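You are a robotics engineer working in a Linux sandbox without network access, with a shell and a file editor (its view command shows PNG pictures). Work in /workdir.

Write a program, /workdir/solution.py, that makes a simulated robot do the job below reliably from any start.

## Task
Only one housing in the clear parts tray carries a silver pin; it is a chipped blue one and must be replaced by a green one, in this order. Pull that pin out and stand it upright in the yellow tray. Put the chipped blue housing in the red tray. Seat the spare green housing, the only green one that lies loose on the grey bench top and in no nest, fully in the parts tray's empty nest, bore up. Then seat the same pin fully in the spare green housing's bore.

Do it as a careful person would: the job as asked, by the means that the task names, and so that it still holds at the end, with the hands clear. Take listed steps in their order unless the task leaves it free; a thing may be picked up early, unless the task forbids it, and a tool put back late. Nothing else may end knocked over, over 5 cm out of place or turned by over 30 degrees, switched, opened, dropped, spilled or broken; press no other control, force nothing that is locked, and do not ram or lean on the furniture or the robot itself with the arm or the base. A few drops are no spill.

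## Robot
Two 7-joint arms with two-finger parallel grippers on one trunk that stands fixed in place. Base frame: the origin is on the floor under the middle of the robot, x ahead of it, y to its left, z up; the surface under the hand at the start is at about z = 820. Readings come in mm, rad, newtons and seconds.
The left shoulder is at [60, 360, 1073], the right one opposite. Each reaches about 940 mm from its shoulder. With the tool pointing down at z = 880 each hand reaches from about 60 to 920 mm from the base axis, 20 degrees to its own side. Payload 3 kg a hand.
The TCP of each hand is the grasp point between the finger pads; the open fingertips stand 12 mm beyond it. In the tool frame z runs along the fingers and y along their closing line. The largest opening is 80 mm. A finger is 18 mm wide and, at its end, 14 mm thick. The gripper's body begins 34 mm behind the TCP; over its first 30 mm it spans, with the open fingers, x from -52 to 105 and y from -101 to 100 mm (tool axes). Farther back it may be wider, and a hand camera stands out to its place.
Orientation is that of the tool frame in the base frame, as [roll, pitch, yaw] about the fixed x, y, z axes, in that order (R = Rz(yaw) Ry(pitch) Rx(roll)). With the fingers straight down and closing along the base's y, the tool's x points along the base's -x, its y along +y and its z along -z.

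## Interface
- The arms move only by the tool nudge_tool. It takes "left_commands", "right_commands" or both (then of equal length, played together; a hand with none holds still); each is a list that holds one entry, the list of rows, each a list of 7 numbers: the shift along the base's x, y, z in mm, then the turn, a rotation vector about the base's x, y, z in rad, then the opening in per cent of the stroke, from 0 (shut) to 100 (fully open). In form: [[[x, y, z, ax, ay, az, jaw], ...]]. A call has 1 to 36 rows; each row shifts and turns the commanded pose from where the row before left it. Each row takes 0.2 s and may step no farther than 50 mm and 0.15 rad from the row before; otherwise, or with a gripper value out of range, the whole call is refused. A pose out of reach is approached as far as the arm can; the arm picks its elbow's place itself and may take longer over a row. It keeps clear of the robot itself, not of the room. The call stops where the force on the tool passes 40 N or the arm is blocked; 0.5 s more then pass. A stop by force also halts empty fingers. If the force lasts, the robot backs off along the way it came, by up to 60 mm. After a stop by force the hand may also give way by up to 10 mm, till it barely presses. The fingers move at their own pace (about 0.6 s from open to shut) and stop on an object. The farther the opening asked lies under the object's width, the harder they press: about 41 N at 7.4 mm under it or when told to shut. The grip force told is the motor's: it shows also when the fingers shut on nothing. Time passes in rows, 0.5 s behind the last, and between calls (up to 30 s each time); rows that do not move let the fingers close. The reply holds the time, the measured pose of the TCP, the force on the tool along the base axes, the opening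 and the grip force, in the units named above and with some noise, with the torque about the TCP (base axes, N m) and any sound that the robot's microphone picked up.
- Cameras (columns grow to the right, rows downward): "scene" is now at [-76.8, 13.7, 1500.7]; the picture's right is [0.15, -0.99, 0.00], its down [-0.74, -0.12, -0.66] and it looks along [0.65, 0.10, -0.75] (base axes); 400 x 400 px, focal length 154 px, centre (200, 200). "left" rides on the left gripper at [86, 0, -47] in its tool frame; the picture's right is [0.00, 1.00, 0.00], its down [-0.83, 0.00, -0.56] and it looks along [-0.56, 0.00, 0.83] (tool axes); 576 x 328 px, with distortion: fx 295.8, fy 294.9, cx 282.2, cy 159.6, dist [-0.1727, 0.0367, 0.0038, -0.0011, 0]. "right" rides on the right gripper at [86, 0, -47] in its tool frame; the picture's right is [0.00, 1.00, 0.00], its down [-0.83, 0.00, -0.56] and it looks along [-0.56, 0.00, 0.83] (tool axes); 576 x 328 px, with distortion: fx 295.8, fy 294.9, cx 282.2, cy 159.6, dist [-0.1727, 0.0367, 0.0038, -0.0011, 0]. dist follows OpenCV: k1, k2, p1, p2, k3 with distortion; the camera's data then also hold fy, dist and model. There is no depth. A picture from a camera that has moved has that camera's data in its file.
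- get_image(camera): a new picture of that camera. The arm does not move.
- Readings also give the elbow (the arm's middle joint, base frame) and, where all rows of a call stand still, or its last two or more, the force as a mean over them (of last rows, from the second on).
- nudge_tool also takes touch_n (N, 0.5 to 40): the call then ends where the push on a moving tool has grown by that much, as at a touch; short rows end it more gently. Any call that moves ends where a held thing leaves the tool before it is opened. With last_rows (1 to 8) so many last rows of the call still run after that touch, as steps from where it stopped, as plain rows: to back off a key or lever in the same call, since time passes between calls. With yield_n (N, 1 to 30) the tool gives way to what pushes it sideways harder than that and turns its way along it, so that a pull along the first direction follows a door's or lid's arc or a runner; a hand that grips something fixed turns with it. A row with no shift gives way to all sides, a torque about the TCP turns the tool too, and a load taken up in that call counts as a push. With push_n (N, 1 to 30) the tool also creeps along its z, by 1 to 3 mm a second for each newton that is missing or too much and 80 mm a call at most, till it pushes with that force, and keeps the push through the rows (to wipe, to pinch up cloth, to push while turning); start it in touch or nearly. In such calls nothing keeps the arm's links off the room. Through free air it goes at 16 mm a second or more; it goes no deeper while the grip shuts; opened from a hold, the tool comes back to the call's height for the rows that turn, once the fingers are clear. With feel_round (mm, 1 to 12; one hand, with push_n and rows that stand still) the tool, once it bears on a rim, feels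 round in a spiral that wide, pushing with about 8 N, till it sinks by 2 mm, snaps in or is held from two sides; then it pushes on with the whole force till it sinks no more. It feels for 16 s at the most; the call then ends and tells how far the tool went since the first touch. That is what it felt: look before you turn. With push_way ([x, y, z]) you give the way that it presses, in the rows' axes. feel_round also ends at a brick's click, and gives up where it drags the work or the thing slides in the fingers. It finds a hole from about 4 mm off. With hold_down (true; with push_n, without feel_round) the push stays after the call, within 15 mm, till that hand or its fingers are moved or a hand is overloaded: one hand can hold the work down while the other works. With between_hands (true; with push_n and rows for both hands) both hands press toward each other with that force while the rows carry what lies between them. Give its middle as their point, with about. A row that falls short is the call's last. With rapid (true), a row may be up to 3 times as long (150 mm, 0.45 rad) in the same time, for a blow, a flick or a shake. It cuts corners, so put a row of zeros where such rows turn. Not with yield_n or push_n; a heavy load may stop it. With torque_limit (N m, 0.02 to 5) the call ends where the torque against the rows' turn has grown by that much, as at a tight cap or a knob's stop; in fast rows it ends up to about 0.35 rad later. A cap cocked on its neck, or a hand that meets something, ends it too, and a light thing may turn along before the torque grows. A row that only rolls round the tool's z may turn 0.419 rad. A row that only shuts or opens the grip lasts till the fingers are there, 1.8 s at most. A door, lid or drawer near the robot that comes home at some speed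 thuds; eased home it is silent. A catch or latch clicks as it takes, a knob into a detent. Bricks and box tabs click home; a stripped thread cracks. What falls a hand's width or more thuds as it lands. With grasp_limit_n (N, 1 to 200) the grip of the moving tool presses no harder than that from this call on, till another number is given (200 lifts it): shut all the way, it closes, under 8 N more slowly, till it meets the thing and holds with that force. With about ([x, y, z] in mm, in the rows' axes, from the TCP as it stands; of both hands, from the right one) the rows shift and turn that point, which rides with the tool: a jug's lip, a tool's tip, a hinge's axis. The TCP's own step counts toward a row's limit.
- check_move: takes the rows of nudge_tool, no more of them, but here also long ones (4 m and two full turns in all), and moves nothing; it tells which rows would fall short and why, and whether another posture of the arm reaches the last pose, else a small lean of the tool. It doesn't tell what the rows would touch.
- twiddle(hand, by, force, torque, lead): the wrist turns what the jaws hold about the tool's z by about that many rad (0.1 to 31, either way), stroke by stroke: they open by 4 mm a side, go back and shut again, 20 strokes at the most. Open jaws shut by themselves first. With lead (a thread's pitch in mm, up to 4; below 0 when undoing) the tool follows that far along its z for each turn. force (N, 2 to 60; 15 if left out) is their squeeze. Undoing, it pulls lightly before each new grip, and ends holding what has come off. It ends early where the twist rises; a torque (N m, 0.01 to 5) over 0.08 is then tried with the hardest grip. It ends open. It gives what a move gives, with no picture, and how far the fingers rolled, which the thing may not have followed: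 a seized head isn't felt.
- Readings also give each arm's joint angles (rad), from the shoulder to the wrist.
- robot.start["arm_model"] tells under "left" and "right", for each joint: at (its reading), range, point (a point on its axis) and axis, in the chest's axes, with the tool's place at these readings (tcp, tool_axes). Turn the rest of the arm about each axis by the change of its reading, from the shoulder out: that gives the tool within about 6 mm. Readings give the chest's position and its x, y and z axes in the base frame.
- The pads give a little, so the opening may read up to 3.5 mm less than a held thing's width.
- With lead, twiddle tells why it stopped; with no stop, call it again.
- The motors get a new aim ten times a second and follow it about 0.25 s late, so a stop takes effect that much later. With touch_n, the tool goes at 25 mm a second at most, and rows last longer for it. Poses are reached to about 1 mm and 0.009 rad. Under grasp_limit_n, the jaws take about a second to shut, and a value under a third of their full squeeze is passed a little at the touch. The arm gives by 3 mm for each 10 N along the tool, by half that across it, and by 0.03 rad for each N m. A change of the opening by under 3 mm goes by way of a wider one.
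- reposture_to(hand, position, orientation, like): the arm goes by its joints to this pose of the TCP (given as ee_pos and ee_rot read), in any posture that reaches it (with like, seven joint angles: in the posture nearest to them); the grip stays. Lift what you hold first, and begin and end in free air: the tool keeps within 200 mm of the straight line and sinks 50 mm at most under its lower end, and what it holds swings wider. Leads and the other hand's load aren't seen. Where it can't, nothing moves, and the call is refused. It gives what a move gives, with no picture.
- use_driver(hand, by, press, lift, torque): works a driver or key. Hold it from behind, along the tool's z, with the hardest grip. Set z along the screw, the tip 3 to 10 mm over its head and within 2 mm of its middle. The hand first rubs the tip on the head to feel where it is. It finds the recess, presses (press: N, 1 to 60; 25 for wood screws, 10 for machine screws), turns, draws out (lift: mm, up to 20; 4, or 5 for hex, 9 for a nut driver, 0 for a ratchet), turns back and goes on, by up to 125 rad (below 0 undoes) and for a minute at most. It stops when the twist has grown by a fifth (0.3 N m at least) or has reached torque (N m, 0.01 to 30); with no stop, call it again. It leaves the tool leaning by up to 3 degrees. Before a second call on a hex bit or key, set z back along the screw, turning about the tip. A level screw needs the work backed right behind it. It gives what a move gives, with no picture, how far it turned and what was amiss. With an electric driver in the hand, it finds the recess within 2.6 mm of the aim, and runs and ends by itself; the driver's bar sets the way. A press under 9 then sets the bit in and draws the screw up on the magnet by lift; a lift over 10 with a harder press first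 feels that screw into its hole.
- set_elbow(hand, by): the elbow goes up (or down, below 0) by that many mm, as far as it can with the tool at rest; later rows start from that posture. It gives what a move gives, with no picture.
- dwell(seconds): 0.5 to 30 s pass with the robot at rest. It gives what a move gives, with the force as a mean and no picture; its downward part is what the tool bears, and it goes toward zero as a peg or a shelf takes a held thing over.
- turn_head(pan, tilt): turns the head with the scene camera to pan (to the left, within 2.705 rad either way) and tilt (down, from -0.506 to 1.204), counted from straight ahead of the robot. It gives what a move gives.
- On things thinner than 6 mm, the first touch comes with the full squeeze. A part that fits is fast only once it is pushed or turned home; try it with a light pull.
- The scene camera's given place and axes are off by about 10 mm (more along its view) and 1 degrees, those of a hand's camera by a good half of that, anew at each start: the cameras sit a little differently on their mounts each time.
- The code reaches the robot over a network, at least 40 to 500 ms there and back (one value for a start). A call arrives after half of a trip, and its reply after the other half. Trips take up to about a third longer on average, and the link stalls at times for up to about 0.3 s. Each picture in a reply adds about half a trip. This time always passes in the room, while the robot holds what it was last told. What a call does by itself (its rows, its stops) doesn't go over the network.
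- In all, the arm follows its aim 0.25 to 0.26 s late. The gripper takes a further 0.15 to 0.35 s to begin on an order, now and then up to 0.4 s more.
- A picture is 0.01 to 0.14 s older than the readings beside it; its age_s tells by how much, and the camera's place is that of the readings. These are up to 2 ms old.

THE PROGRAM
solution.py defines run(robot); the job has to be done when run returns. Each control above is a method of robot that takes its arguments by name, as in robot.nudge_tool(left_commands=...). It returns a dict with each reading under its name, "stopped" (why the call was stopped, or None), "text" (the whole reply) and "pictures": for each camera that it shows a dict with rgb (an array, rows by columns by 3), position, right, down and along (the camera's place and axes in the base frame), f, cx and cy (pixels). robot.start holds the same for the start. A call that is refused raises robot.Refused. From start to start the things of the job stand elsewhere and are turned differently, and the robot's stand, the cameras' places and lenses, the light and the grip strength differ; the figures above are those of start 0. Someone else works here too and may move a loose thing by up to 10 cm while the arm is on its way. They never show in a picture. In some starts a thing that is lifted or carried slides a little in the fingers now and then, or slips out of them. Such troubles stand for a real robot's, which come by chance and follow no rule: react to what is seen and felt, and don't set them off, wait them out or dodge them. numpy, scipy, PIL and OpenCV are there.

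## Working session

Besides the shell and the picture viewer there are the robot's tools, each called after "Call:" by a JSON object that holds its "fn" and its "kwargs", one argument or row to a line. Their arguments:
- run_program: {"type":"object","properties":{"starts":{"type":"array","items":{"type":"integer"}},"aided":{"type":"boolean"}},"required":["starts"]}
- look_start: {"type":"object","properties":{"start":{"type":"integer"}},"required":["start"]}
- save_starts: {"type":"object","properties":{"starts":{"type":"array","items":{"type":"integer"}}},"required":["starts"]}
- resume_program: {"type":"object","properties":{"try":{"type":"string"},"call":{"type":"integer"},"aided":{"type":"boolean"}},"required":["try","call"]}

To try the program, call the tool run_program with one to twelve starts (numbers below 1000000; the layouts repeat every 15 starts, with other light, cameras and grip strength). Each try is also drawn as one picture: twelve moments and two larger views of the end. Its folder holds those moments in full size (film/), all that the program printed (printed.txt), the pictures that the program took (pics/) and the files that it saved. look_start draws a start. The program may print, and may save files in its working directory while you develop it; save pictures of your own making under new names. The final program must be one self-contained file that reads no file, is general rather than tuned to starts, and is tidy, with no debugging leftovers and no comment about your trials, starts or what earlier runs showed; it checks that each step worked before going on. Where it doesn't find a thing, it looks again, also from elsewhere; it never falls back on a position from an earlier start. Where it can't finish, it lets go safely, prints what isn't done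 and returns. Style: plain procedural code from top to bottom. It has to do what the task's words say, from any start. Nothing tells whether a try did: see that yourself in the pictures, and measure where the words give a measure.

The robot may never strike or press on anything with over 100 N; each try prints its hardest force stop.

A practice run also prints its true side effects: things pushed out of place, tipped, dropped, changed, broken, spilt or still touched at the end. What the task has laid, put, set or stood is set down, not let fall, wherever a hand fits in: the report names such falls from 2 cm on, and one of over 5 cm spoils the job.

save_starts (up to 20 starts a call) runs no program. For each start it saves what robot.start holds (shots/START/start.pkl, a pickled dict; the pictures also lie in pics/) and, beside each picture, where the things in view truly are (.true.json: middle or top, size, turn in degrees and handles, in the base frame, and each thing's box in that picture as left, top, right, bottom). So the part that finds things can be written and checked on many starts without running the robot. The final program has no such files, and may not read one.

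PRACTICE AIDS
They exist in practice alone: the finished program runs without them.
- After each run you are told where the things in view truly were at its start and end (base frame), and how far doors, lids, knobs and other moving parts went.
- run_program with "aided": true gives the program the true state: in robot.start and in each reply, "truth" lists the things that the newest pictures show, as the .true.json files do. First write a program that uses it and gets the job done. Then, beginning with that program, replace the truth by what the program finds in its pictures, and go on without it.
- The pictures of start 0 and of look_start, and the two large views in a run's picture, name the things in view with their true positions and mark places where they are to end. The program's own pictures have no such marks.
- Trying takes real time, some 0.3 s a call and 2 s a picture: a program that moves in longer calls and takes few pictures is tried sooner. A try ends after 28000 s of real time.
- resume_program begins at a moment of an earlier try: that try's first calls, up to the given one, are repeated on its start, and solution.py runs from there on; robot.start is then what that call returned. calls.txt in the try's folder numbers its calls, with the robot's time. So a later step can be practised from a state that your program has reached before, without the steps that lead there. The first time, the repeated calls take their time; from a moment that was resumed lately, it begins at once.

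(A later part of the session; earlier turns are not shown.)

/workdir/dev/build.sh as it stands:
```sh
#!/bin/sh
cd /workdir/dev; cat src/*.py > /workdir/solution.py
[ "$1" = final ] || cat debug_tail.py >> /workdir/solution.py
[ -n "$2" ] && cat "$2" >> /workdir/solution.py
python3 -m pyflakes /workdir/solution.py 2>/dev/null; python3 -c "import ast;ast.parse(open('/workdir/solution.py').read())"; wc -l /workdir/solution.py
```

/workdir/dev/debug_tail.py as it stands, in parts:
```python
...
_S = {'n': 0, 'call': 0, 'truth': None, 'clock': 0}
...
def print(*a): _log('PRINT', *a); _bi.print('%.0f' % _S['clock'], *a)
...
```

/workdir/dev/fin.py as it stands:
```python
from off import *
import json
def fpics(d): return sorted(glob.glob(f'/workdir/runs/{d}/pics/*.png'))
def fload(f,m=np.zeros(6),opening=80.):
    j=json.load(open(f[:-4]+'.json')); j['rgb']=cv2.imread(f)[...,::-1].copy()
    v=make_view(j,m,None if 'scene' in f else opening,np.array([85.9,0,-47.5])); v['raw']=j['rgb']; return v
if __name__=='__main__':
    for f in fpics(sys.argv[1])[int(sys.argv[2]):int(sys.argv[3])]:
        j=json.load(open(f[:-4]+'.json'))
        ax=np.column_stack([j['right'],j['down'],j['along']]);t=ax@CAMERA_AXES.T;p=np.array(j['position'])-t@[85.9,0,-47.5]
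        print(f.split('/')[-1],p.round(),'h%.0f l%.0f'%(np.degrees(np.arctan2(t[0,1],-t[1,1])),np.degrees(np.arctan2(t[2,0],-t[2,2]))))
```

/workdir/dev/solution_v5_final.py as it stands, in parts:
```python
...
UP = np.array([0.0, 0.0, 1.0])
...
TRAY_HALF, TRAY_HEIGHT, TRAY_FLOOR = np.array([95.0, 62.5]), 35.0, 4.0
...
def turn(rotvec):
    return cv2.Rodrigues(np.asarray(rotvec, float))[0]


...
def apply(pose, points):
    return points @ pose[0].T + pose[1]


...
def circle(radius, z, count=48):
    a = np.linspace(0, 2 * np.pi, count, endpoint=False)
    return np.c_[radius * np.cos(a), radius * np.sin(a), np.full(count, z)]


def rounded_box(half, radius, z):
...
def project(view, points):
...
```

View /workdir/runs/030_start135/film.png

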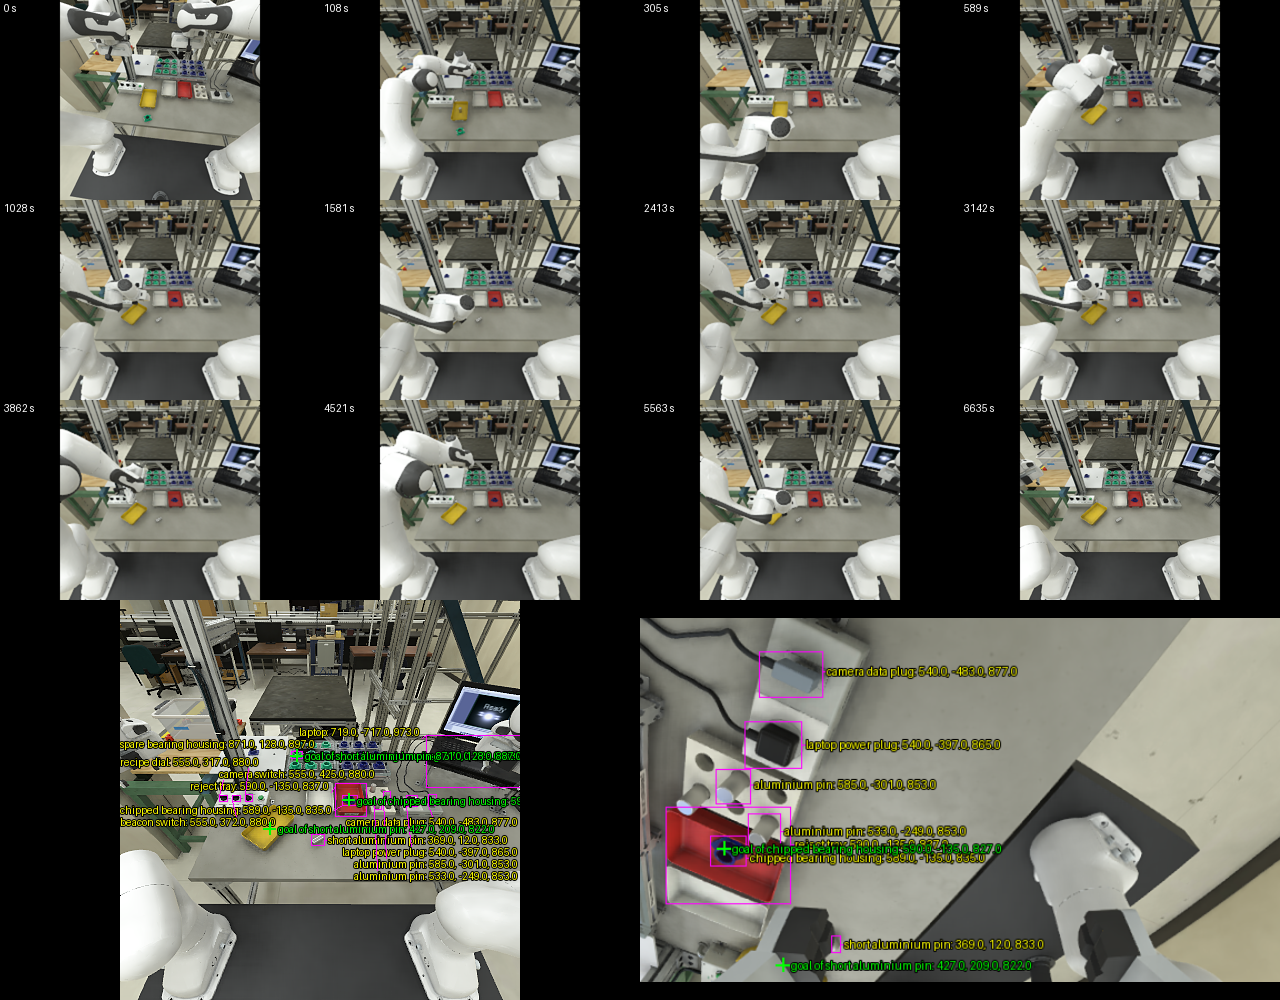

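```bash
cd /workdir/dev; ls ../runs/030_start135/pics | grep -c png; python3 fin.py 030_start135 36 130 | paste - - ; cat mont.py
```

```text
1298
1012_left.png [484.  94. 948.] h-7 l29	1014_left.png [470. 140. 946.] h39 l29
1016_left.png [528.  68. 948.] h39 l29	1018_left.png [ 841.  188. 1016.] h-16 l29
1020_left.png [ 817.   97. 1017.] h-16 l29	1022_left.png [ 786.  153. 1016.] h30 l29
1024_left.png [ 836.   72. 1017.] h30 l29	1026_left.png [481. 176. 947.] h-4 l29
1028_left.png [473.  81. 947.] h-4 l29	1030_left.png [333. 125. 948.] h42 l29
1032_left.png [396.  53. 946.] h43 l29	1034_left.png [496. 186. 949.] h-8 l29
1036_left.png [488.  92. 947.] h-8 l29	1038_left.png [469. 142. 946.] h38 l29
1040_left.png [531.  70. 948.] h38 l29	1042_left.png [377. 129. 946.] h22 l29
1045_left.png [413.  45. 949.] h22 l29	1047_left.png [281. 209. 947.] h54 l29
1049_left.png [354. 155. 949.] h54 l29	1051_left.png [324. 208. 947.] h57 l29
1053_left.png [400. 159. 946.] h57 l29	1055_left.png [216. 151. 947.] h35 l29
1057_left.png [270.  77. 948.] h35 l29	1059_left.png [225. 105. 948.] h81 l29
1061_left.png [318.  87. 947.] h81 l29	1063_left.png [440. 150. 947.] h3 l29
1065_left.png [443.  57. 946.] h3 l29	1067_left.png [391. 153. 947.] h27 l29
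1069_left.png [433.  71. 948.] h27 l29	1071_left.png [397. 103. 949.] h73 l29
1073_left.png [484.  78. 947.] h73 l29	1075_left.png [311. 152. 947.] h47 l29
1077_left.png [378.  89. 947.] h47 l29	1079_left.png [331. 109. 948.] h93 l29
107_left.png [276. 144. 882.] h-172 l29	1081_left.png [425. 111. 946.] h93 l29
1083_left.png [328. 271. 949.] h69 l29	1085_left.png [414. 239. 947.] h69 l29
1087_left.png [293. 243. 948.] h62 l29	1089_left.png [373. 198. 947.] h62 l29
1091_left.png [367. 203. 948.] h59 l29	1093_left.png [447. 158. 949.] h59 l29
1095_left.png [396. 164. 946.] h105 l29	1097_left.png [485. 187. 948.] h105 l29
1100_left.png [496. 185. 946.] h-7 l29	1102_left.png [484.  94. 946.] h-7 l29
1104_left.png [470. 141. 948.] h39 l29	1106_left.png [530.  68. 946.] h39 l29
1108_left.png [ 759.  141. 1088.] h-15 l29	110_left.png [277. 146. 849.] h-172 l29
1110_left.png [ 757.   24. 1085.] h-16 l29	1112_left.png [ 544.  -21. 1087.] h-16 l29
1114_left.png [ 336. -158. 1085.] h-16 l29	1116_left.png [ 339.   72. 1084.] h-16 l29
1118_left.png [ 548.  141. 1085.] h-16 l29	1120_left.png [480. 177. 948.] h-4 l29
1122_left.png [473.  84. 948.] h-4 l29	1124_left.png [331. 121. 947.] h42 l29
1126_left.png [395.  55. 948.] h43 l29	1128_left.png [500. 186. 947.] h-8 l29
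1130_left.png [485.  93. 946.] h-8 l29	1132_left.png [377. 128. 948.] h22 l29
1134_left.png [413.  45. 948.] h22 l29	1136_left.png [281. 208. 947.] h53 l29
1138_left.png [355. 151. 947.] h54 l29	1140_left.png [322. 209. 947.] h57 l29
1142_left.png [403. 158. 948.] h57 l29	1144_left.png [214. 151. 948.] h35 l29
1146_left.png [268.  78. 946.] h35 l29	1148_left.png [392. 152. 947.] h27 l29
1150_left.png [434.  71. 946.] h27 l29	1152_left.png [438. 149. 949.] h3 l29
1154_left.png [444.  57. 947.] h3 l29	1156_left.png [309. 153. 948.] h47 l29
1158_left.png [377.  90. 948.] h47 l29	1161_left.png [326. 271. 945.] h69 l29
1163_left.png [416. 238. 947.] h69 l29	1165_left.png [292. 243. 948.] h61 l29
1167_left.png [373. 195. 949.] h61 l29	1169_left.png [366. 203. 945.] h59 l29
1171_left.png [446. 154. 949.] h59 l29	1173_left.png [497. 183. 947.] h-8 l29
1175_left.png [482.  92. 946.] h-7 l29	1177_left.png [471. 143. 949.] h39 l29
1179_left.png [528.  69. 948.] h39 l29	1181_left.png [ 841.  185. 1018.] h-16 l29
1183_left.png [ 815.   97. 1014.] h-16 l29	1185_left.png [ 787.  153. 1016.] h30 l29
1187_left.png [ 836.   73. 1015.] h30 l29	1189_left.png [480. 175. 945.] h-4 l29
1191_left.png [473.  83. 949.] h-4 l29	1193_left.png [333. 124. 947.] h42 l29
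1195_left.png [395.  53. 948.] h42 l29	1197_left.png [500. 186. 948.] h-8 l29
import sys,pickle,cv2,numpy as np
def load(f):
    if f.endswith('.pkl'):
        d=pickle.load(open(f,'rb'));return list(d['pictures'].values())[0]['rgb'][...,::-1]
    return cv2.imread(f)
cols=int(sys.argv[1]);sc=float(sys.argv[2]);fs=sys.argv[3:]
ims=[cv2.resize(load(f),None,fx=sc,fy=sc,interpolation=cv2.INTER_CUBIC if sc>1 else cv2.INTER_AREA) for f in fs]
H=max(i.shape[0] for i in ims);W=max(i.shape[1] for i in ims)
rows=(len(ims)+cols-1)//cols;M=np.zeros((rows*H,cols*W,3),np.uint8)
for k,i in enumerate(ims):
    i=i.copy();cv2.putText(i,'/'.join(fs[k].split('/')[-3:]).replace('/pics','').replace('runs/',''),(3,14),0,.45,(0,255,255),1)
    M[k//cols*H:k//cols*H+i.shape[0],k%cols*W:k%cols*W+i.shape[1]]=i
cv2.imwrite('/tmp/a.png',M)
```

```bash
cd /workdir/dev; sed -i "s|def fpics(d): return sorted(glob.glob(f'/workdir/runs/{d}/pics/\*.png'))|def fpics(d): return sorted(glob.glob(f'/workdir/runs/{d}/pics/*.png'),key=lambda f:int(f.split('/')[-1].split('_')[0]))|" fin.py; python3 fin.py 030_start135 36 120 | paste - - -; awk '{printf "%s:%s:%s ", $1,$2,substr($4,1,3)} NR>330{exit}' ../runs/030_start135/calls.txt | cut -d' ' -f118-330 | fold -w 200
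```

```text
126_left.png [870. 130. 924.] h-13 l30	133_left.png [871. 129. 913.] h-13 l30	136_left.png [870. 128. 953.] h-13 l30
138_left.png [827. 141. 997.] h-13 l29	141_left.png [453. 167. 905.] h-47 l29	144_left.png [451. 164. 872.] h-47 l29
159_left.png [ 756.  141. 1086.] h-16 l29	165_left.png [ 757.   21. 1087.] h-16 l29	168_left.png [ 548.  -19. 1085.] h-16 l29
170_left.png [ 337. -156. 1085.] h-16 l29	172_left.png [ 336.   70. 1085.] h-16 l29	174_left.png [ 546.  143. 1085.] h-16 l29
177_left.png [217. 148. 945.] h35 l29	179_left.png [270.  75. 948.] h35 l29	181_left.png [395. 121. 948.] h10 l29
183_left.png [409.  29. 948.] h10 l29	196_left.png [391.  -2. 905.] h153 l0	198_left.png [390.  -0. 886.] h153 l-12
206_left.png [355.  55. 949.] h-9 l29	208_left.png [337. -38. 948.] h-9 l29	211_left.png [327.   8. 946.] h36 l29
213_left.png [382. -64. 948.] h36 l29	227_left.png [ 757.  141. 1087.] h-16 l29	229_left.png [ 755.   21. 1086.] h-16 l29
231_left.png [ 550.  -17. 1086.] h-16 l29	233_left.png [ 337. -157. 1085.] h-16 l29	235_left.png [ 336.   72. 1084.] h-16 l29
237_left.png [ 548.  141. 1085.] h-16 l29	240_left.png [479. 174. 949.] h-4 l29	242_left.png [476.  84. 948.] h-4 l29
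244_left.png [328. 120. 945.] h43 l29	246_left.png [394.  54. 949.] h43 l29	248_left.png [498. 186. 947.] h-8 l29
250_left.png [485.  92. 946.] h-8 l29	252_left.png [375. 130. 947.] h23 l29	255_left.png [411.  45. 949.] h23 l29
257_left.png [282. 209. 947.] h54 l29	259_left.png [356. 156. 947.] h54 l29	261_left.png [322. 207. 948.] h57 l29
263_left.png [401. 156. 949.] h57 l29	265_left.png [217. 154. 947.] h35 l29	267_left.png [268.  76. 947.] h35 l29
270_left.png [439. 150. 948.] h3 l29	272_left.png [442.  56. 947.] h3 l29	274_left.png [388. 229. 948.] h65 l29
276_left.png [473. 193. 947.] h65 l29	278_left.png [307. 153. 947.] h47 l29	280_left.png [376.  91. 948.] h47 l29
283_left.png [326. 271. 949.] h69 l29	285_left.png [413. 238. 947.] h69 l29	287_left.png [293. 245. 948.] h62 l29
289_left.png [374. 197. 948.] h62 l29	291_left.png [496. 183. 946.] h-7 l29	293_left.png [485.  93. 947.] h-7 l29
295_left.png [469. 142. 948.] h39 l29	298_left.png [530.  67. 948.] h39 l29	300_left.png [365. 201. 947.] h58 l29
302_left.png [445. 152. 947.] h59 l29	304_left.png [ 841.  187. 1018.] h-16 l29	306_left.png [ 814.   97. 1015.] h-16 l29
309_left.png [ 789.  151. 1015.] h30 l29	311_left.png [ 836.   72. 1015.] h30 l29	313_left.png [480. 177. 949.] h-5 l29
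315_left.png [474.  82. 946.] h-4 l29	317_left.png [330. 121. 948.] h43 l29	319_left.png [395.  55. 947.] h43 l29
322_left.png [498. 184. 946.] h-8 l29	324_left.png [486.  94. 949.] h-8 l29	326_left.png [472. 142. 946.] h38 l29
328_left.png [531.  68. 948.] h38 l29	330_left.png [372. 129. 948.] h23 l29	332_left.png [412.  45. 946.] h23 l29
335_left.png [302. 185. 976.] h50 l29	337_left.png [339. 164. 976.] h52 l29	339_left.png [307. 166. 948.] h100 l29
341_left.png [398. 182. 946.] h100 l29	343_left.png [324. 209. 947.] h57 l29	345_left.png [402. 156. 948.] h57 l29
347_left.png [351. 168. 947.] h103 l29	349_left.png [445. 188. 949.] h103 l29	352_left.png [215. 153. 946.] h35 l29
354_left.png [266.  77. 950.] h35 l29	356_left.png [226. 102. 947.] h81 l29	358_left.png [319.  89. 946.] h81 l29
118:246.2:nud 119:247.2:nud 120:248.3:nud 121:250.0:nud 122:251.7:nud 123:253.4:nud 124:257.3:nud 125:258.8:dwe 126:260.0:nud 127:262.3:nud 128:263.5:set 129:267.1:rep 130:270.6:nud 131:271.0:get 132:
274.5:nud 133:275.7:set 134:279.5:rep 135:282.8:nud 136:283.2:get 137:286.1:nud 138:286.5:get 139:290.4:nud 140:290.8:get 141:293.9:nud 142:294.3:get 143:297.4:nud 144:297.8:get 145:304.4:nud 146:304.
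8:get 147:307.7:nud 148:308.1:get 149:311.5:nud 150:311.9:get 151:314.8:nud 152:315.2:get 153:323.1:che 154:331.2:nud 155:333.9:nud 156:335.2:nud 157:336.3:nud 158:339.3:nud 159:341.0:nud 160:342.7:nu
d 161:343.5:che 162:349.2:nud 163:349.6:get 164:351.4:nud 165:351.8:get 166:353.4:nud 167:357.6:nud 168:359.1:nud 169:361.1:nud 170:369.2:nud 171:370.7:nud 172:371.1:get 173:374.0:nud 174:374.4:get 17
5:381.2:nud 176:381.6:get 177:384.6:nud 178:384.9:get 179:393.2:che 180:400.9:nud 181:402.2:nud 182:405.1:nud 183:406.9:nud 184:408.6:nud 185:409.4:che 186:415.5:nud 187:417.0:dwe 188:418.8:nud 189:42
3.9:nud 190:424.3:get 191:426.8:nud 192:427.2:get 193:430.1:nud 194:430.5:get 195:434.4:nud 196:434.8:get 197:437.9:nud 198:438.3:get 199:441.4:nud 200:441.8:get 201:447.6:nud 202:448.0:get 203:450.9:
nud 204:451.3:get 205:455.5:nud 206:455.9:get 207:458.8:nud 208:459.2:get 209:463.7:nud 210:464.1:get 211:467.0:nud 212:467.4:get 213:471.1:nud 214:471.5:get 215:474.5:nud 216:474.8:get 217:478.9:nud 
218:479.3:get 219:482.2:nud 220:482.6:get 221:485.8:nud 222:486.2:get 223:489.1:nud 224:489.5:get 225:493.4:nud 226:493.8:get 227:496.7:nud 228:497.1:get 229:500.6:nud 230:501.0:get 231:503.9:nud 232:
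504.3:get 233:508.9:nud 234:509.3:get 235:512.2:nud 236:512.6:get 237:516.2:nud 238:516.5:get 239:519.5:nud 240:519.9:get 241:523.9:nud 242:524.3:get 243:527.2:nud 244:527.6:get 245:531.0:nud 246:531.
4:get 247:534.3:nud 248:534.7:get 249:539.6:nud 250:540.0:get 251:543.0:nud 252:543.3:get 253:551.5:nud 254:551.9:get 255:554.8:nud 256:555.2:get 257:562.9:nud 258:563.2:get 259:566.2:nud 260:566.5:ge
t 261:573.1:nud 262:573.5:get 263:576.0:nud 264:576.4:get 265:588.4:nud 266:588.8:get 267:591.3:nud 268:591.7:get 269:607.6:nud 270:608.0:get 271:610.9:nud 272:611.3:get 273:615.7:nud 274:616.1:get 27
5:619.0:nud 276:619.4:get 277:623.9:nud 278:624.3:get 279:627.2:nud 280:627.6:get 281:637.7:nud 282:638.1:get 283:641.0:nud 284:641.4:get 285:649.7:nud 286:650.1:get 287:653.0:nud 288:653.4:get 289:65
7.0:nud 290:657.4:get 291:658.9:nud 292:659.2:get 293:665.5:nud 294:665.8:get 295:668.8:nud 296:669.1:get 297:673.8:nud 298:674.1:get 299:677.1:nud 300:677.5:get 301:683.0:nud 302:683.4:get 303:686.3:
nud 304:686.7:get 305:696.3:nud 306:696.6:get 307:699.6:nud 308:700.0:get 309:706.3:nud 310:706.6:get 311:709.6:nud 312:709.9:get 313:715.0:nud 314:715.4:get 315:718.4:nud 316:718.8:get 317:724.4:nud 
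318:724.8:get 319:727.7:nud 320:728.1:get 321:736.9:nud 322:737.2:get 323:740.2:nud 324:740.6:get 325:748.2:nud 326:748.6:get 327:751.5:nud 328:751.9:get 329:756.1:nud 330:756.5:get
```

```bash
cd /workdir/dev; P=../runs/030_start135/pics; python3 mont.py 3 0.8 $P/141_left.png $P/144_left.png $P/172_left.png $P/181_left.png $P/183_left.png $P/196_left.png $P/198_left.png $P/206_left.png $P/208_left.png $P/213_left.png $P/235_left.png $P/237_left.png
```

```text
(no output)
```

View /tmp/a.png

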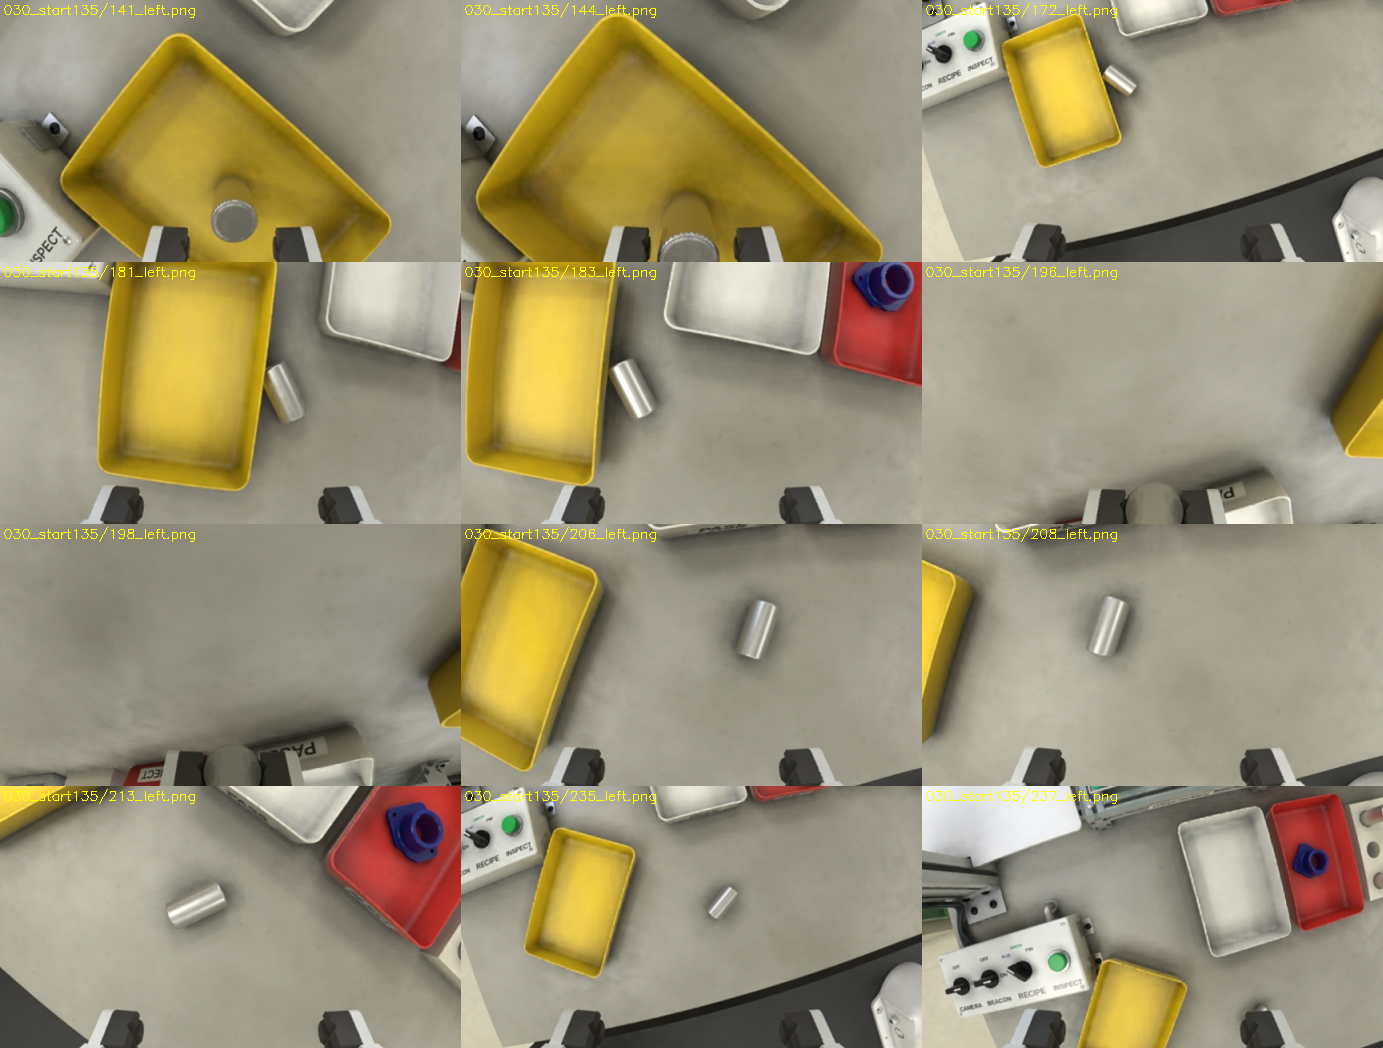

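```bash
cd /workdir/dev; cat > h_stop.py <<'EOF'

# ---- dev harness: give up early
MOST_TROUBLES, MOST_ALIKE = 2, 2
def _things():
    return ' '.join('%s%s y%s t%s' % (t['name'][:5], [round(x) for x in t['centre']], t['yaw'], t['tilt']) for t in _S['truth'] or [] if t['name'][:5] in ('short', 'chipp', 'spare', 'hold '))
EOF
./build.sh dev h_stop.py; cat src/c2_map.py
```

```text
1604 /workdir/solution.py


# ---------------------------------------------------------------- a height map of the bench

def skin(kind):
    """Points all over a part, in its own frame."""
    if kind == "pin":
        return np.vstack([circle(PIN_RADIUS, z, 16) for z in np.linspace(0, PIN_LENGTH, 9)])
    return np.vstack([rounded_box(FLANGE_HALF, FLANGE_CORNER, z) for z in (0, FLANGE_TOP)]
                     + [circle(BOSS_RADIUS[kind], z, 24) for z in np.linspace(FLANGE_TOP + 3, HEIGHT[kind], 3)])


def middle_of(kind, pose):
    return apply(pose, UP * HEIGHT[kind] / 2)


def furniture(job, boxes):
    below_nest = at_height(job["nest"][1], BENCH_Z)
    return [below_nest + grid(box[:2], box[2:4], box[4:]) for box in boxes]


def height_map(shapes):
    """Heights by x and y. Each shape, a set of points, fills its outline with its top, over the earlier ones."""
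    heights = np.full(MAP_SHAPE, BENCH_Z, np.float32)
    for shape in shapes:
        cells = np.round((shape[:, :2] - MAP_ORIGIN) / MAP_CELL).astype(np.int32)
        cv2.fillConvexPoly(heights, cv2.convexHull(cells[:, ::-1].copy()), float(shape[:, 2].max()))
    return heights


def height_at(heights, points):
    cells = np.round((points[..., :2] - MAP_ORIGIN) / MAP_CELL).astype(int)
    return heights[np.clip(cells[..., 0], 0, MAP_SHAPE[0] - 1), np.clip(cells[..., 1], 0, MAP_SHAPE[1] - 1)]


def widened(heights, margin):
    size = 2 * round(margin / MAP_CELL) + 1
    return cv2.dilate(heights, cv2.getStructuringElement(cv2.MORPH_ELLIPSE, (size, size)))


def obstacles(job, part):
    """The height map of all that is known to be on the bench, but for the part."""
    nest = job["nest"][1]
    shapes = furniture(job, PLATFORMS + KEEP_OFF)
    for middle, yaw in [(nest + WHITE_TRAY, 0.0)] + [tray for tray in job["trays"].values() if tray]:
        pose = turn(UP * yaw), at_height(middle, BENCH_Z)
        shapes += [apply(pose, rounded_box(TRAY_HALF - inward, 10.0, z)) for inward, z in TRAY_WALL]
    shapes.append(apply(job["nest"], rounded_box(NEST_HALF, 2.0, 0.0)))
    shapes += [nest + offset + circle(BOSS_RADIUS["green"], HEIGHT["green"]) for offset in OTHER_NESTS]
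    for other in (job[kind] for kind in HEIGHT if job[kind] is not part):
        if other["pose"] is not None:
            shapes.append(apply(other["pose"], skin(other["kind"])))
        elif other["last_seen"] is not None:
            shapes.append(at_height(other["last_seen"], BENCH_Z) + circle(50.0, HEIGHT[other["kind"]]))
    return height_map(shapes)


def floor_at(job, points):
    """The points, moved onto the bench or the station's platforms."""
    heights = height_at(height_map(furniture(job, PLATFORMS)), points)
    return np.concatenate([points[..., :2], np.maximum(heights, BENCH_Z + TRAY_FLOOR / 2)[..., None]], -1)


BODY = np.vstack([grid(span(31, 8), span(101, 8), [-34]), grid(np.arange(41, 106, 8), span(32, 8), [-34]),
                  grid([-52], span(32, 8), [-46, -58, -70, -82, -94]),
                  circle(55, -110), circle(60, -170), circle(60, -230)])
FINGER = np.vstack([grid(span(9, 4.5), np.linspace(0, thickness, 5), [z])
                    for thickness, z in ((14, 12), (17, 0), (21, -17))])


def gripper(opening):
    """Points on the underside of the hand, in the tool's frame."""
    finger = FINGER + (0, opening / 2, 0)
    return np.vstack([BODY, finger, finger * (1, -1, 1)])


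def clearance(heights, points):
    return (points[..., 2] - height_at(heights, points)).min(-1)
```

Call:
{"fn": "run_program", "kwargs": {
  "starts": [135],
  "aided": true
}}

```text
start 135: the program ran to its end; ended at 12 s after 4 calls; force stops 0; side effects: none; picture: runs/031_start135/film.png
truly, at the start (base frame, mm): short aluminium pin middle [871.0, 129.0, 911.0], turned -90.0 degrees; hold tray top [453.0, 167.0, 823.0], turned -88.0 degrees; chipped bearing housing middle [871.0, 129.0, 898.0], turned -90.0 degrees; reject tray middle [590.0, -135.0, 837.0], turned -90.0 degrees; spare bearing housing middle [277.0, 145.0, 830.0], turned -66.0 degrees; middle left green nest top [871.0, 129.0, 887.0], turned -90.0 degrees; bore top [277.0, 145.0, 820.0], turned -46.0 degrees; beacon switch middle [555.0, 372.0, 880.0], turned to 90.0 degrees (shut 0.0, open 90.0); recipe dial middle [555.0, 317.0, 880.0], turned to -45.0 degrees (shut -45.0, open 45.0); camera switch middle [555.0, 425.0, 880.0], turned to 90.0 degrees (shut 0.0, open 90.0); inspect button middle [555.0, 262.0, 880.0], slid to -0.0 (shut 0.0, open 4.0); bearing housing middle [772.0, -31.0, 897.0], turned -90.0 degrees; bearing housing middle [772.0, -136.0, 898.0], turned -91.0 degrees; bearing housing middle [772.0, 48.0, 897.0], turned -90.0 degrees; bearing housing middle [772.0, -218.0, 898.0], turned -90.0 degrees; pass tray middle [590.0, 5.0, 837.0], turned -90.0 degrees
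truly, at the end (base frame, mm): hold tray top [453.0, 167.0, 823.0], turned -88.0 degrees; chipped bearing housing middle [871.0, 129.0, 898.0], turned -90.0 degrees; reject tray middle [590.0, -135.0, 837.0], turned -90.0 degrees; spare bearing housing middle [277.0, 145.0, 830.0], turned -66.0 degrees; middle left green nest top [871.0, 129.0, 887.0], turned -90.0 degrees; bore top [277.0, 145.0, 820.0], turned -46.0 degrees; camera data plug middle [540.0, -483.0, 877.0], turned 90.0 degrees; camera switch middle [555.0, 425.0, 880.0], turned to 90.0 degrees (shut 0.0, open 90.0); laptop power plug middle [540.0, -397.0, 865.0], turned 90.0 degrees; beacon switch middle [555.0, 372.0, 880.0], turned to 90.0 degrees (shut 0.0, open 90.0); recipe dial middle [555.0, 317.0, 880.0], turned to -45.0 degrees (shut -45.0, open 45.0); laptop middle [719.0, -717.0, 973.0], turned -122.0 degrees; inspect button middle [555.0, 262.0, 880.0], slid to -0.0 (shut 0.0, open 4.0); aluminium pin middle [585.0, -301.0, 853.0], turned -90.0 degrees; aluminium pin middle [533.0, -249.0, 853.0], turned -90.0 degrees; pin block middle [585.0, -275.0, 832.0], turned 0.0 degrees
truly, parts that move: beacon switch turns from 0 (shut) to 90 (open) degrees: 90 at the start, 90 to 90 on the way, 90 at the end; recipe dial turns from -45 (shut) to 45 (open) degrees: -45 at the start, -45 to -45 on the way, -45 at the end; camera switch turns from 0 (shut) to 90 (open) degrees: 90 at the start, 90 to 90 on the way, 90 at the end; inspect button slides from 0 (shut) to 4 (open) mm: -0 at the start, -0 to -0 on the way, -0 at the end
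CRASH KeyError('centre')
```

```bash
cd /workdir/dev; sed -i "s/if t\['name'\]\[:5\] in ('short', 'chipp', 'spare', 'hold '))/if 'centre' in t and t['name'][:5] in ('short', 'chipp', 'spare', 'hold '))/" h_stop.py; ./build.sh dev h_stop.py; grep -n "^def " src/b_geom.py src/c1_fit.py | cut -c1-150; sed -n '/^def peaks/,/^def [a-oq-z]/p;/^def differs/,/^def [a-ce-z]/p;/^def pin_guesses/,/^def [a-oq-z]/p;/^def tray_in_view/,/^def [a-su-z]/p' src/b_geom.py src/c1_fit.py
```

```text
1604 /workdir/solution.py
src/b_geom.py:5:def turn(rotvec):
src/b_geom.py:9:def attitudes(angles):
src/b_geom.py:14:def unit(v):
src/b_geom.py:18:def apart(a, b):
src/b_geom.py:23:def at_height(place, z):
src/b_geom.py:27:def outward(heading):
src/b_geom.py:31:def nearest_angle(angle, to, period=2 * np.pi):
src/b_geom.py:35:def yaw_of(rot):
src/b_geom.py:39:def tilt_of(rot):
src/b_geom.py:43:def apply(pose, points):
src/b_geom.py:47:def compose(a, b):
src/b_geom.py:51:def invert(pose):
src/b_geom.py:55:def grid(*axes):
src/b_geom.py:59:def span(half, step):
src/b_geom.py:63:def circle(radius, z, count=48):
src/b_geom.py:68:def rounded_box(half, radius, z):
src/b_geom.py:78:def in_hull(corners, points):
src/b_geom.py:87:def white_balanced(rgb):
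src/b_geom.py:94:def make_view(picture, mount, opening=None, camera_at=np.zeros(3)):
src/b_geom.py:111:def eye(view):
src/b_geom.py:116:def flatten(view, points):
src/b_geom.py:123:def project(view, points):
src/b_geom.py:134:def sample(image, pixels):
src/b_geom.py:140:def in_sight(view, points):
src/b_geom.py:153:def colour_at(view, colour, points):
src/b_geom.py:161:def plane(middle, half, step):
src/b_geom.py:167:def peaks(score, points, least, gap, most=40):
src/b_geom.py:176:def mean_over(image, kernel):
src/b_geom.py:180:def patches(shown, points, least):
src/b_geom.py:186:def colour_spots(view, colour, middle, half, least=0.35):
src/b_geom.py:192:def differs(before, after, points):
src/b_geom.py:203:def edges_across(views, points, yaws):
src/b_geom.py:216:def pin_guesses(views, floor, free):
src/b_geom.py:240:def on_open_bench(points):
src/b_geom.py:244:def tray_in_view(view, colour, middle, half):
src/c1_fit.py:5:def housing_loops(kind):
src/c1_fit.py:20:def normals_of(curve, closed=True):
src/c1_fit.py:25:def covers(loops, spots):
src/c1_fit.py:34:def pad_outline(view, pose):
src/c1_fit.py:45:def outline(view, kind, pose):
src/c1_fit.py:77:def edge_strength(view, kind, pixels, normals, blur=0.75):
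src/c1_fit.py:87:def find_edges(view, kind, pixels, normals, reach):
src/c1_fit.py:100:def shift_scores(view, kind, pose, shifts, rough=False):
src/c1_fit.py:110:def fit(views, parts, guess, spread, reaches=(4.0, 2.5, 1.5)):
src/c1_fit.py:138:def fit_pose(views, kind, pose, spread, held=False, **options):
src/c1_fit.py:153:def fit_standing(views, kind, place, reach, yaws=(0.0,), rise=0.01, tilt=1e-4):
src/c1_fit.py:167:def fit_any_way_up(views, kind, place, rots, height):
src/c1_fit.py:180:def pads(view):
src/c1_fit.py:186:def calibrate(views, housings=()):
def peaks(score, points, least, gap, most=40):
    """The points with the highest scores, best first and at least a gap apart."""
    found = []
    while score.max() > least and len(found) < most:
        found.append(points[np.unravel_index(score.argmax(), score.shape)])
        score = score * (np.linalg.norm((points - found[-1])[..., :2], axis=2) > gap)
    return found


def mean_over(image, kernel):
def differs(before, after, points):
    """For two views from about one place: at which points they differ, and which points they both show."""
    seen = in_sight(before, points) & in_sight(after, points)
    old, new = [np.log(sample(view["rgb"], project(view, points)) + 25) for view in (before, after)]
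    new -= np.median((new - old)[seen], 0)
    # Broad changes come from light and shadow.
    new -= cv2.medianBlur(np.uint8(np.clip(128 + 200 * (new - old) * seen[..., None], 0, 255)), 49) / 200 - 0.64
    brighter, darker = [a - cv2.dilate(b, np.ones((3, 3))) for a, b in ((new, old), (old, new))]
    return seen & (np.maximum(brighter, darker).max(2) > 0.13), seen


def edges_across(views, points, yaws):
def pin_guesses(views, floor, free):
    """The likeliest pins on the free points of the floor, a plane with a step of 1.5 mm: (place, attitudes, likeness).

    A lying pin has two ends, two flanks and stripes of light along it; a standing one shows a round top.
    """
    yaws, offsets = np.radians(np.arange(0, 180, 11.25)), plane(np.zeros(3), 33.0, 1.5)
    lying, standing = [], 0.0
    for yaw, low, high in zip(yaws, *[edges_across(views, floor + UP * z, yaws) for z in (PIN_RADIUS, PIN_LENGTH)]):
        u, v, _ = np.moveaxis(offsets @ turn(UP * yaw), -1, 0)
        ends, flanks, top = [cv2.dilate(np.maximum(edges, 0), np.ones((3, 3))) for edges in (low, -low, high)]
        signs = [mean_over(-low, (abs(u) < 19) & (abs(v) < 10))]
        for side in (1, -1):
            signs += [mean_over(ends, (abs(u - side * PIN_LENGTH / 2) < 1) & (abs(v) < 9)),
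                      mean_over(flanks, (abs(v - side * PIN_RADIUS) < 1) & (abs(u) < 20))]
        lying.append(free * np.prod(np.maximum(signs, 0), 0) ** 0.2)
        standing += free * mean_over(top, (abs(abs(u) - PIN_RADIUS) < 1) & (abs(v) < 1.5)) / len(yaws)
    lying, ways = np.max(lying, 0), np.degrees(yaws[np.argmax(lying, 0)])
    upright = attitudes([(0, 0, 0)] + [(way, 22, 0) for way in range(0, 360, 60)])
    guesses = [(at[:3], upright, at[3]) for at in peaks(standing, np.dstack([floor, standing]), 0.3, 15, 3)]
    for at in peaks(lying, np.dstack([floor, lying, ways]), 0.2, 15, 4):
        guesses.append((at[:3], attitudes(grid(at[4] + span(5, 5), 90 + span(30, 15), [0])), at[3]))
    return guesses


def on_open_bench(points):
def tray_in_view(view, colour, middle, half):
    """The middle and the yaw of the coloured tray, or None."""
    points = plane(at_height(middle, BENCH_Z + TRAY_HEIGHT), half, 3.0)
    shown = colour_at(view, colour, points) * on_open_bench(points)
    offsets = plane(np.zeros(3), 117.0, 3.0)
    best = (0.0, None, None)
    for yaw in np.radians(np.arange(0, 180, 3)):
        inside = (np.abs(offsets @ turn(UP * yaw))[..., :2] < TRAY_HALF).all(-1)
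        score = cv2.GaussianBlur(mean_over(shown, inside), (0, 0), 1.0)
        if score.max() > best[0]:
            best = (score.max(), points[np.unravel_index(score.argmax(), score.shape)], yaw)
    return (at_height(best[1], BENCH_Z + TRAY_FLOOR), best[2]) if best[0] > 0.3 else None


# ---------------------------------------------------------------- fitting outlines

def housing_loops(kind):
```

Call:
{"fn": "run_program", "kwargs": {
  "starts": [135],
  "aided": true
}}

```text
start 135: the program ran to its end; ended at 284 s after 137 calls; force stops 0; side effects: none; picture: runs/032_start135/film.png
truly, at the start (base frame, mm): short aluminium pin middle [871.0, 129.0, 911.0], turned -90.0 degrees; hold tray top [453.0, 167.0, 823.0], turned -88.0 degrees; chipped bearing housing middle [871.0, 129.0, 898.0], turned -90.0 degrees; reject tray middle [590.0, -135.0, 837.0], turned -90.0 degrees; spare bearing housing middle [277.0, 145.0, 830.0], turned -66.0 degrees; middle left green nest top [871.0, 129.0, 887.0], turned -90.0 degrees; bore top [277.0, 145.0, 820.0], turned -46.0 degrees; beacon switch middle [555.0, 372.0, 880.0], turned to 90.0 degrees (shut 0.0, open 90.0); recipe dial middle [555.0, 317.0, 880.0], turned to -45.0 degrees (shut -45.0, open 45.0); camera switch middle [555.0, 425.0, 880.0], turned to 90.0 degrees (shut 0.0, open 90.0); inspect button middle [555.0, 262.0, 880.0], slid to -0.0 (shut 0.0, open 4.0); bearing housing middle [772.0, -31.0, 897.0], turned -90.0 degrees; bearing housing middle [772.0, -136.0, 898.0], turned -91.0 degrees; bearing housing middle [772.0, 48.0, 897.0], turned -90.0 degrees; bearing housing middle [772.0, -218.0, 898.0], turned -90.0 degrees; pass tray middle [590.0, 5.0, 837.0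], turned -90.0 degrees
truly, at the end (base frame, mm): short aluminium pin middle [870.0, 128.0, 911.0], turned -93.0 degrees; hold tray top [453.0, 167.0, 823.0], turned -88.0 degrees; chipped bearing housing middle [588.0, -134.0, 835.0], turned -127.0 degrees; reject tray middle [590.0, -135.0, 837.0], turned -90.0 degrees; spare bearing housing middle [870.0, 128.0, 897.0], turned 90.0 degrees; middle left green nest top [871.0, 129.0, 887.0], turned -90.0 degrees; bore top [870.0, 128.0, 887.0], turned 110.0 degrees; camera data plug middle [540.0, -483.0, 877.0], turned 90.0 degrees; camera switch middle [555.0, 425.0, 880.0], turned to 90.0 degrees (shut 0.0, open 90.0); laptop power plug middle [540.0, -397.0, 865.0], turned 90.0 degrees; beacon switch middle [555.0, 372.0, 880.0], turned to 90.0 degrees (shut 0.0, open 90.0); recipe dial middle [555.0, 317.0, 880.0], turned to -45.0 degrees (shut -45.0, open 45.0); laptop middle [719.0, -717.0, 973.0], turned -122.0 degrees; aluminium pin middle [585.0, -301.0, 853.0], turned -90.0 degrees; aluminium pin middle [533.0, -249.0, 853.0], turned -90.0 degrees; pin block middle [585.0, -275.0, 832.0], turned 0.0 degrees
truly, parts that move: beacon switch turns from 0 (shut) to 90 (open) degrees: 90 at the start, 90 to 90 on the way, 90 at the end; recipe dial turns from -45 (shut) to 45 (open) degrees: -45 at the start, -45 to -45 on the way, -45 at the end; camera switch turns from 0 (shut) to 90 (open) degrees: 90 at the start, 90 to 90 on the way, 90 at the end; inspect button slides from 0 (shut) to 4 (open) mm: -0 at the start, -0 to -0 on the way, -0 at the end
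284 The job is done.
```

```bash
cd /workdir; cat > solution.py <<'EOF'
def run(robot):
    print("\n".join(l for l in robot.start["text"].split("\n") if not l.startswith(("right", "chest", "head"))))
    r = robot.get_image(camera="left")
    r = robot.get_image(camera="scene")
    print([(t["name"], t.get("centre"), t["yaw"], t.get("tilt")) for t in r["truth"] if t["name"][:4] in ("hold", "shor")])
EOF
```

```text
(no output)
```

Call:
{"fn": "resume_program", "kwargs": {
  "try": "030_start135",
  "call": 158,
  "aided": true
}}

```text
start 135: the program ran to its end; ended at 332 s after 2 calls; force stops 0; side effects: hold tray is still touched; picture: runs/033_start135/film.png
truly, at the start (base frame, mm): short aluminium pin middle [871.0, 129.0, 911.0], turned -90.0 degrees; hold tray top [453.0, 167.0, 823.0], turned -88.0 degrees; chipped bearing housing middle [871.0, 129.0, 898.0], turned -90.0 degrees; reject tray middle [590.0, -135.0, 837.0], turned -90.0 degrees; spare bearing housing middle [277.0, 145.0, 830.0], turned -66.0 degrees; middle left green nest top [871.0, 129.0, 887.0], turned -90.0 degrees; bore top [277.0, 145.0, 820.0], turned -46.0 degrees; beacon switch middle [555.0, 372.0, 880.0], turned to 90.0 degrees (shut 0.0, open 90.0); recipe dial middle [555.0, 317.0, 880.0], turned to -45.0 degrees (shut -45.0, open 45.0); camera switch middle [555.0, 425.0, 880.0], turned to 90.0 degrees (shut 0.0, open 90.0); inspect button middle [555.0, 262.0, 880.0], slid to -0.0 (shut 0.0, open 4.0); bearing housing middle [772.0, -31.0, 897.0], turned -90.0 degrees; bearing housing middle [772.0, -136.0, 898.0], turned -91.0 degrees; bearing housing middle [772.0, 48.0, 897.0], turned -90.0 degrees; bearing housing middle [772.0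, -218.0, 898.0], turned -90.0 degrees; pass tray middle [590.0, 5.0, 837.0], turned -90.0 degrees
truly, at the end (base frame, mm): short aluminium pin middle [524.0, 151.0, 837.0], turned -162.0 degrees; chipped bearing housing middle [588.0, -135.0, 835.0], turned -127.0 degrees; reject tray middle [590.0, -135.0, 837.0], turned -90.0 degrees; spare bearing housing middle [871.0, 129.0, 897.0], turned 90.0 degrees; middle left green nest top [871.0, 129.0, 887.0], turned -90.0 degrees; bore top [871.0, 129.0, 887.0], turned 110.0 degrees; hold tray middle [453.0, 164.0, 839.0], turned -88.0 degrees; pass tray middle [590.0, 5.0, 837.0], turned -90.0 degrees; camera data plug middle [540.0, -483.0, 877.0], turned 90.0 degrees; laptop power plug middle [540.0, -397.0, 865.0], turned 90.0 degrees; beacon switch middle [555.0, 372.0, 880.0], turned to 90.0 degrees (shut 0.0, open 90.0); aluminium pin middle [533.0, -249.0, 853.0], turned -90.0 degrees; bearing housing middle [772.0, 48.0, 897.0], turned -90.0 degrees; bearing housing middle [772.0, 129.0, 897.0], turned -91.0 degrees; bearing housing middle [772.0, -31.0, 897.0], turned -90.0 degrees; camera switch middle [555.0, 425.0, 880.0], turned to 90.0 degrees (shut 0.0, open 90.0)
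truly, parts that move: beacon switch turns from 0 (shut) to 90 (open) degrees: 90 at the start, 90 to 90 on the way, 90 at the end; recipe dial turns from -45 (shut) to 45 (open) degrees: -45 at the start, -45 to -45 on the way, -45 at the end; camera switch turns from 0 (shut) to 90 (open) degrees: 90 at the start, 90 to 90 on the way, 90 at the end; inspect button slides from 0 (shut) to 4 (open) mm: -0 at the start, -0 to -0 on the way, -0 at the end
clock: 330.5
left_ee_pos: [429.5, 71.0, 837.6]
left_ee_rot: [-3.134, 0.173, -2.152]
left_contact_force: [0.2, -0.4, 0.3]
left_wrist_torque: [0.02, 0.02, 0.02]
left_gripper_width: 39.9
left_grasp_force: 0.0
left_joint angles: [1.222, 0.264, -0.506, 2.492, -0.106, 0.44, 1.813]
left_elbow: [151.3, 229.7, 1358.3]
left joints allow a turn about the tool's z of: [5.76, -1.047]
[('short aluminium pin', [524.0, 151.0, 837.0], -162.0, 89), ('hold tray', [453.0, 164.0, 839.0], -88.0, 1)]
```

```bash
cd /workdir; cp dev/solution_v5_final.py solution.py; cd dev; cat off.py; cat > t_ov.py <<'EOF'
from fin import *
P='/workdir/runs/030_start135/pics/'
out=[]
for n in (183,196,198,206):
    v=fload(P+'%d_left.png'%n); im=np.ascontiguousarray(v['raw'][...,::-1])
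    for (x,y,yaw),c in (((453,167,2),(0,0,255)),((427,209,-33),(255,0,0))):
        pts=apply((turn(UP*np.radians(yaw)),np.array([x,y,820.])),rounded_box(TRAY_HALF,10.,35.))
        pts=np.vstack([np.linspace(a,b,8) for a,b in zip(pts,np.roll(pts,-1,0))])
        px=project(v,pts)
        for p in px:
            if np.isfinite(p).all() and abs(p).max()<2000: cv2.circle(im,(int(p[0]),int(p[1])),1,c,-1)
    out.append(im)
cv2.imwrite('/tmp/a.png',np.vstack([np.hstack(out[:2]),np.hstack(out[2:])]))
EOF
python3 t_ov.py
```

```text
import glob,pickle,time,os,sys
import numpy as np
np.set_printoptions(precision=2,suppress=True,linewidth=190)
for _f in sorted(glob.glob('/workdir/dev/src/*.py')): exec(open(_f).read())
def load_old(d,n,m):
    r=pickle.load(open(glob.glob(f'/workdir/runs/{d}/p??_{n}.pkl')[0],'rb'));h=list(r['pictures'])[0]
    v=make_view(r['pictures'][h],m,r['last'][h+'_gripper_width']);v['raw']=r['pictures'][h]['rgb'];v['truth']=r.get('truth');return v
def tru(v,n):
    t=[t for t in v['truth'] if t['name'].startswith(n)][0]
    c=np.array(t.get('centre',t.get('top')),float)
    if 'foot_top_z' in t:c[2]=t['foot_top_z'][0]
    return c,np.radians(t['yaw']),t.get('tilt')
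def draw(v,parts,k=3,box=None):
    im=cv2.resize(v['raw'],None,fx=k,fy=k,interpolation=cv2.INTER_CUBIC);P=[]
    for kind,pose in parts:
        pts,_=outline(v,kind,pose)
        if len(pts)==0:continue
        uv=project(v,apply(pose,pts));P.append(uv)
        for p in uv:cv2.circle(im,tuple(np.round(p*k+(k-1)/2).astype(int)),1,(255,0,0),-1)
    if box:
        c=np.vstack(P).mean(0) if P else np.array([288,164.]);x=int(np.clip(c[0]-box/2,0,576-box))*k;y=int(np.clip(c[1]-box/2,0,328-box))*k;im=im[y:y+box*k,x:x+box*k]
    return im
def show(ims,cols,f='/tmp/a.png'):
    ims=list(ims);ims+=[np.zeros_like(ims[0])]*(-len(ims)%cols)
    cv2.imwrite(f,np.vstack([np.hstack(ims[i:i+cols]) for i in range(0,len(ims),cols)])[...,::-1])
def load(d,n,m=None):
    r=pickle.load(open(f'/workdir/runs/{d}/p%03d.pkl'%n,'rb'));h=list(r['pictures'])[0]
    v=make_view(r['pictures'][h],np.zeros(6)) if h=='scene' else make_view(r['pictures'][h],r['mount'] if m is None else m,r['last'][h+'_gripper_width'],r.get('camera_at',np.array([85.9,0,-47.5])))
    v['nest_pose']=r.get('nest');v['trays']=r.get('trays');v['raw']=r['pictures'][h]['rgb'];v['truth']=r.get('truth');v['who']=r['who'];v['last']=r['last'];return v
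def pics(d): return range(1,len(glob.glob(f'/workdir/runs/{d}/p???.pkl'))+1)
import re
def drops(pattern='01[23]_*'):
    out=[]
    for d in sorted(glob.glob('/workdir/runs/'+pattern)):
        d=d.split('/')[-1];L=open(f'/workdir/runs/{d}/log.txt').read().split('\n')
        for k,l in enumerate(L):
            if l.startswith('DROP'):
                kind=l.split()[1];t=eval(l[l.index('['):])[0]
                num=lambda ls:[int(re.search(r'PIC (\d+)',x).group(1)) for x in ls if 'PIC' in x and 'over_bench' not in x]
                out.append((d,kind,t,num(L[:k])[-1:]+num(L[k:])[:2]))
    return out
```

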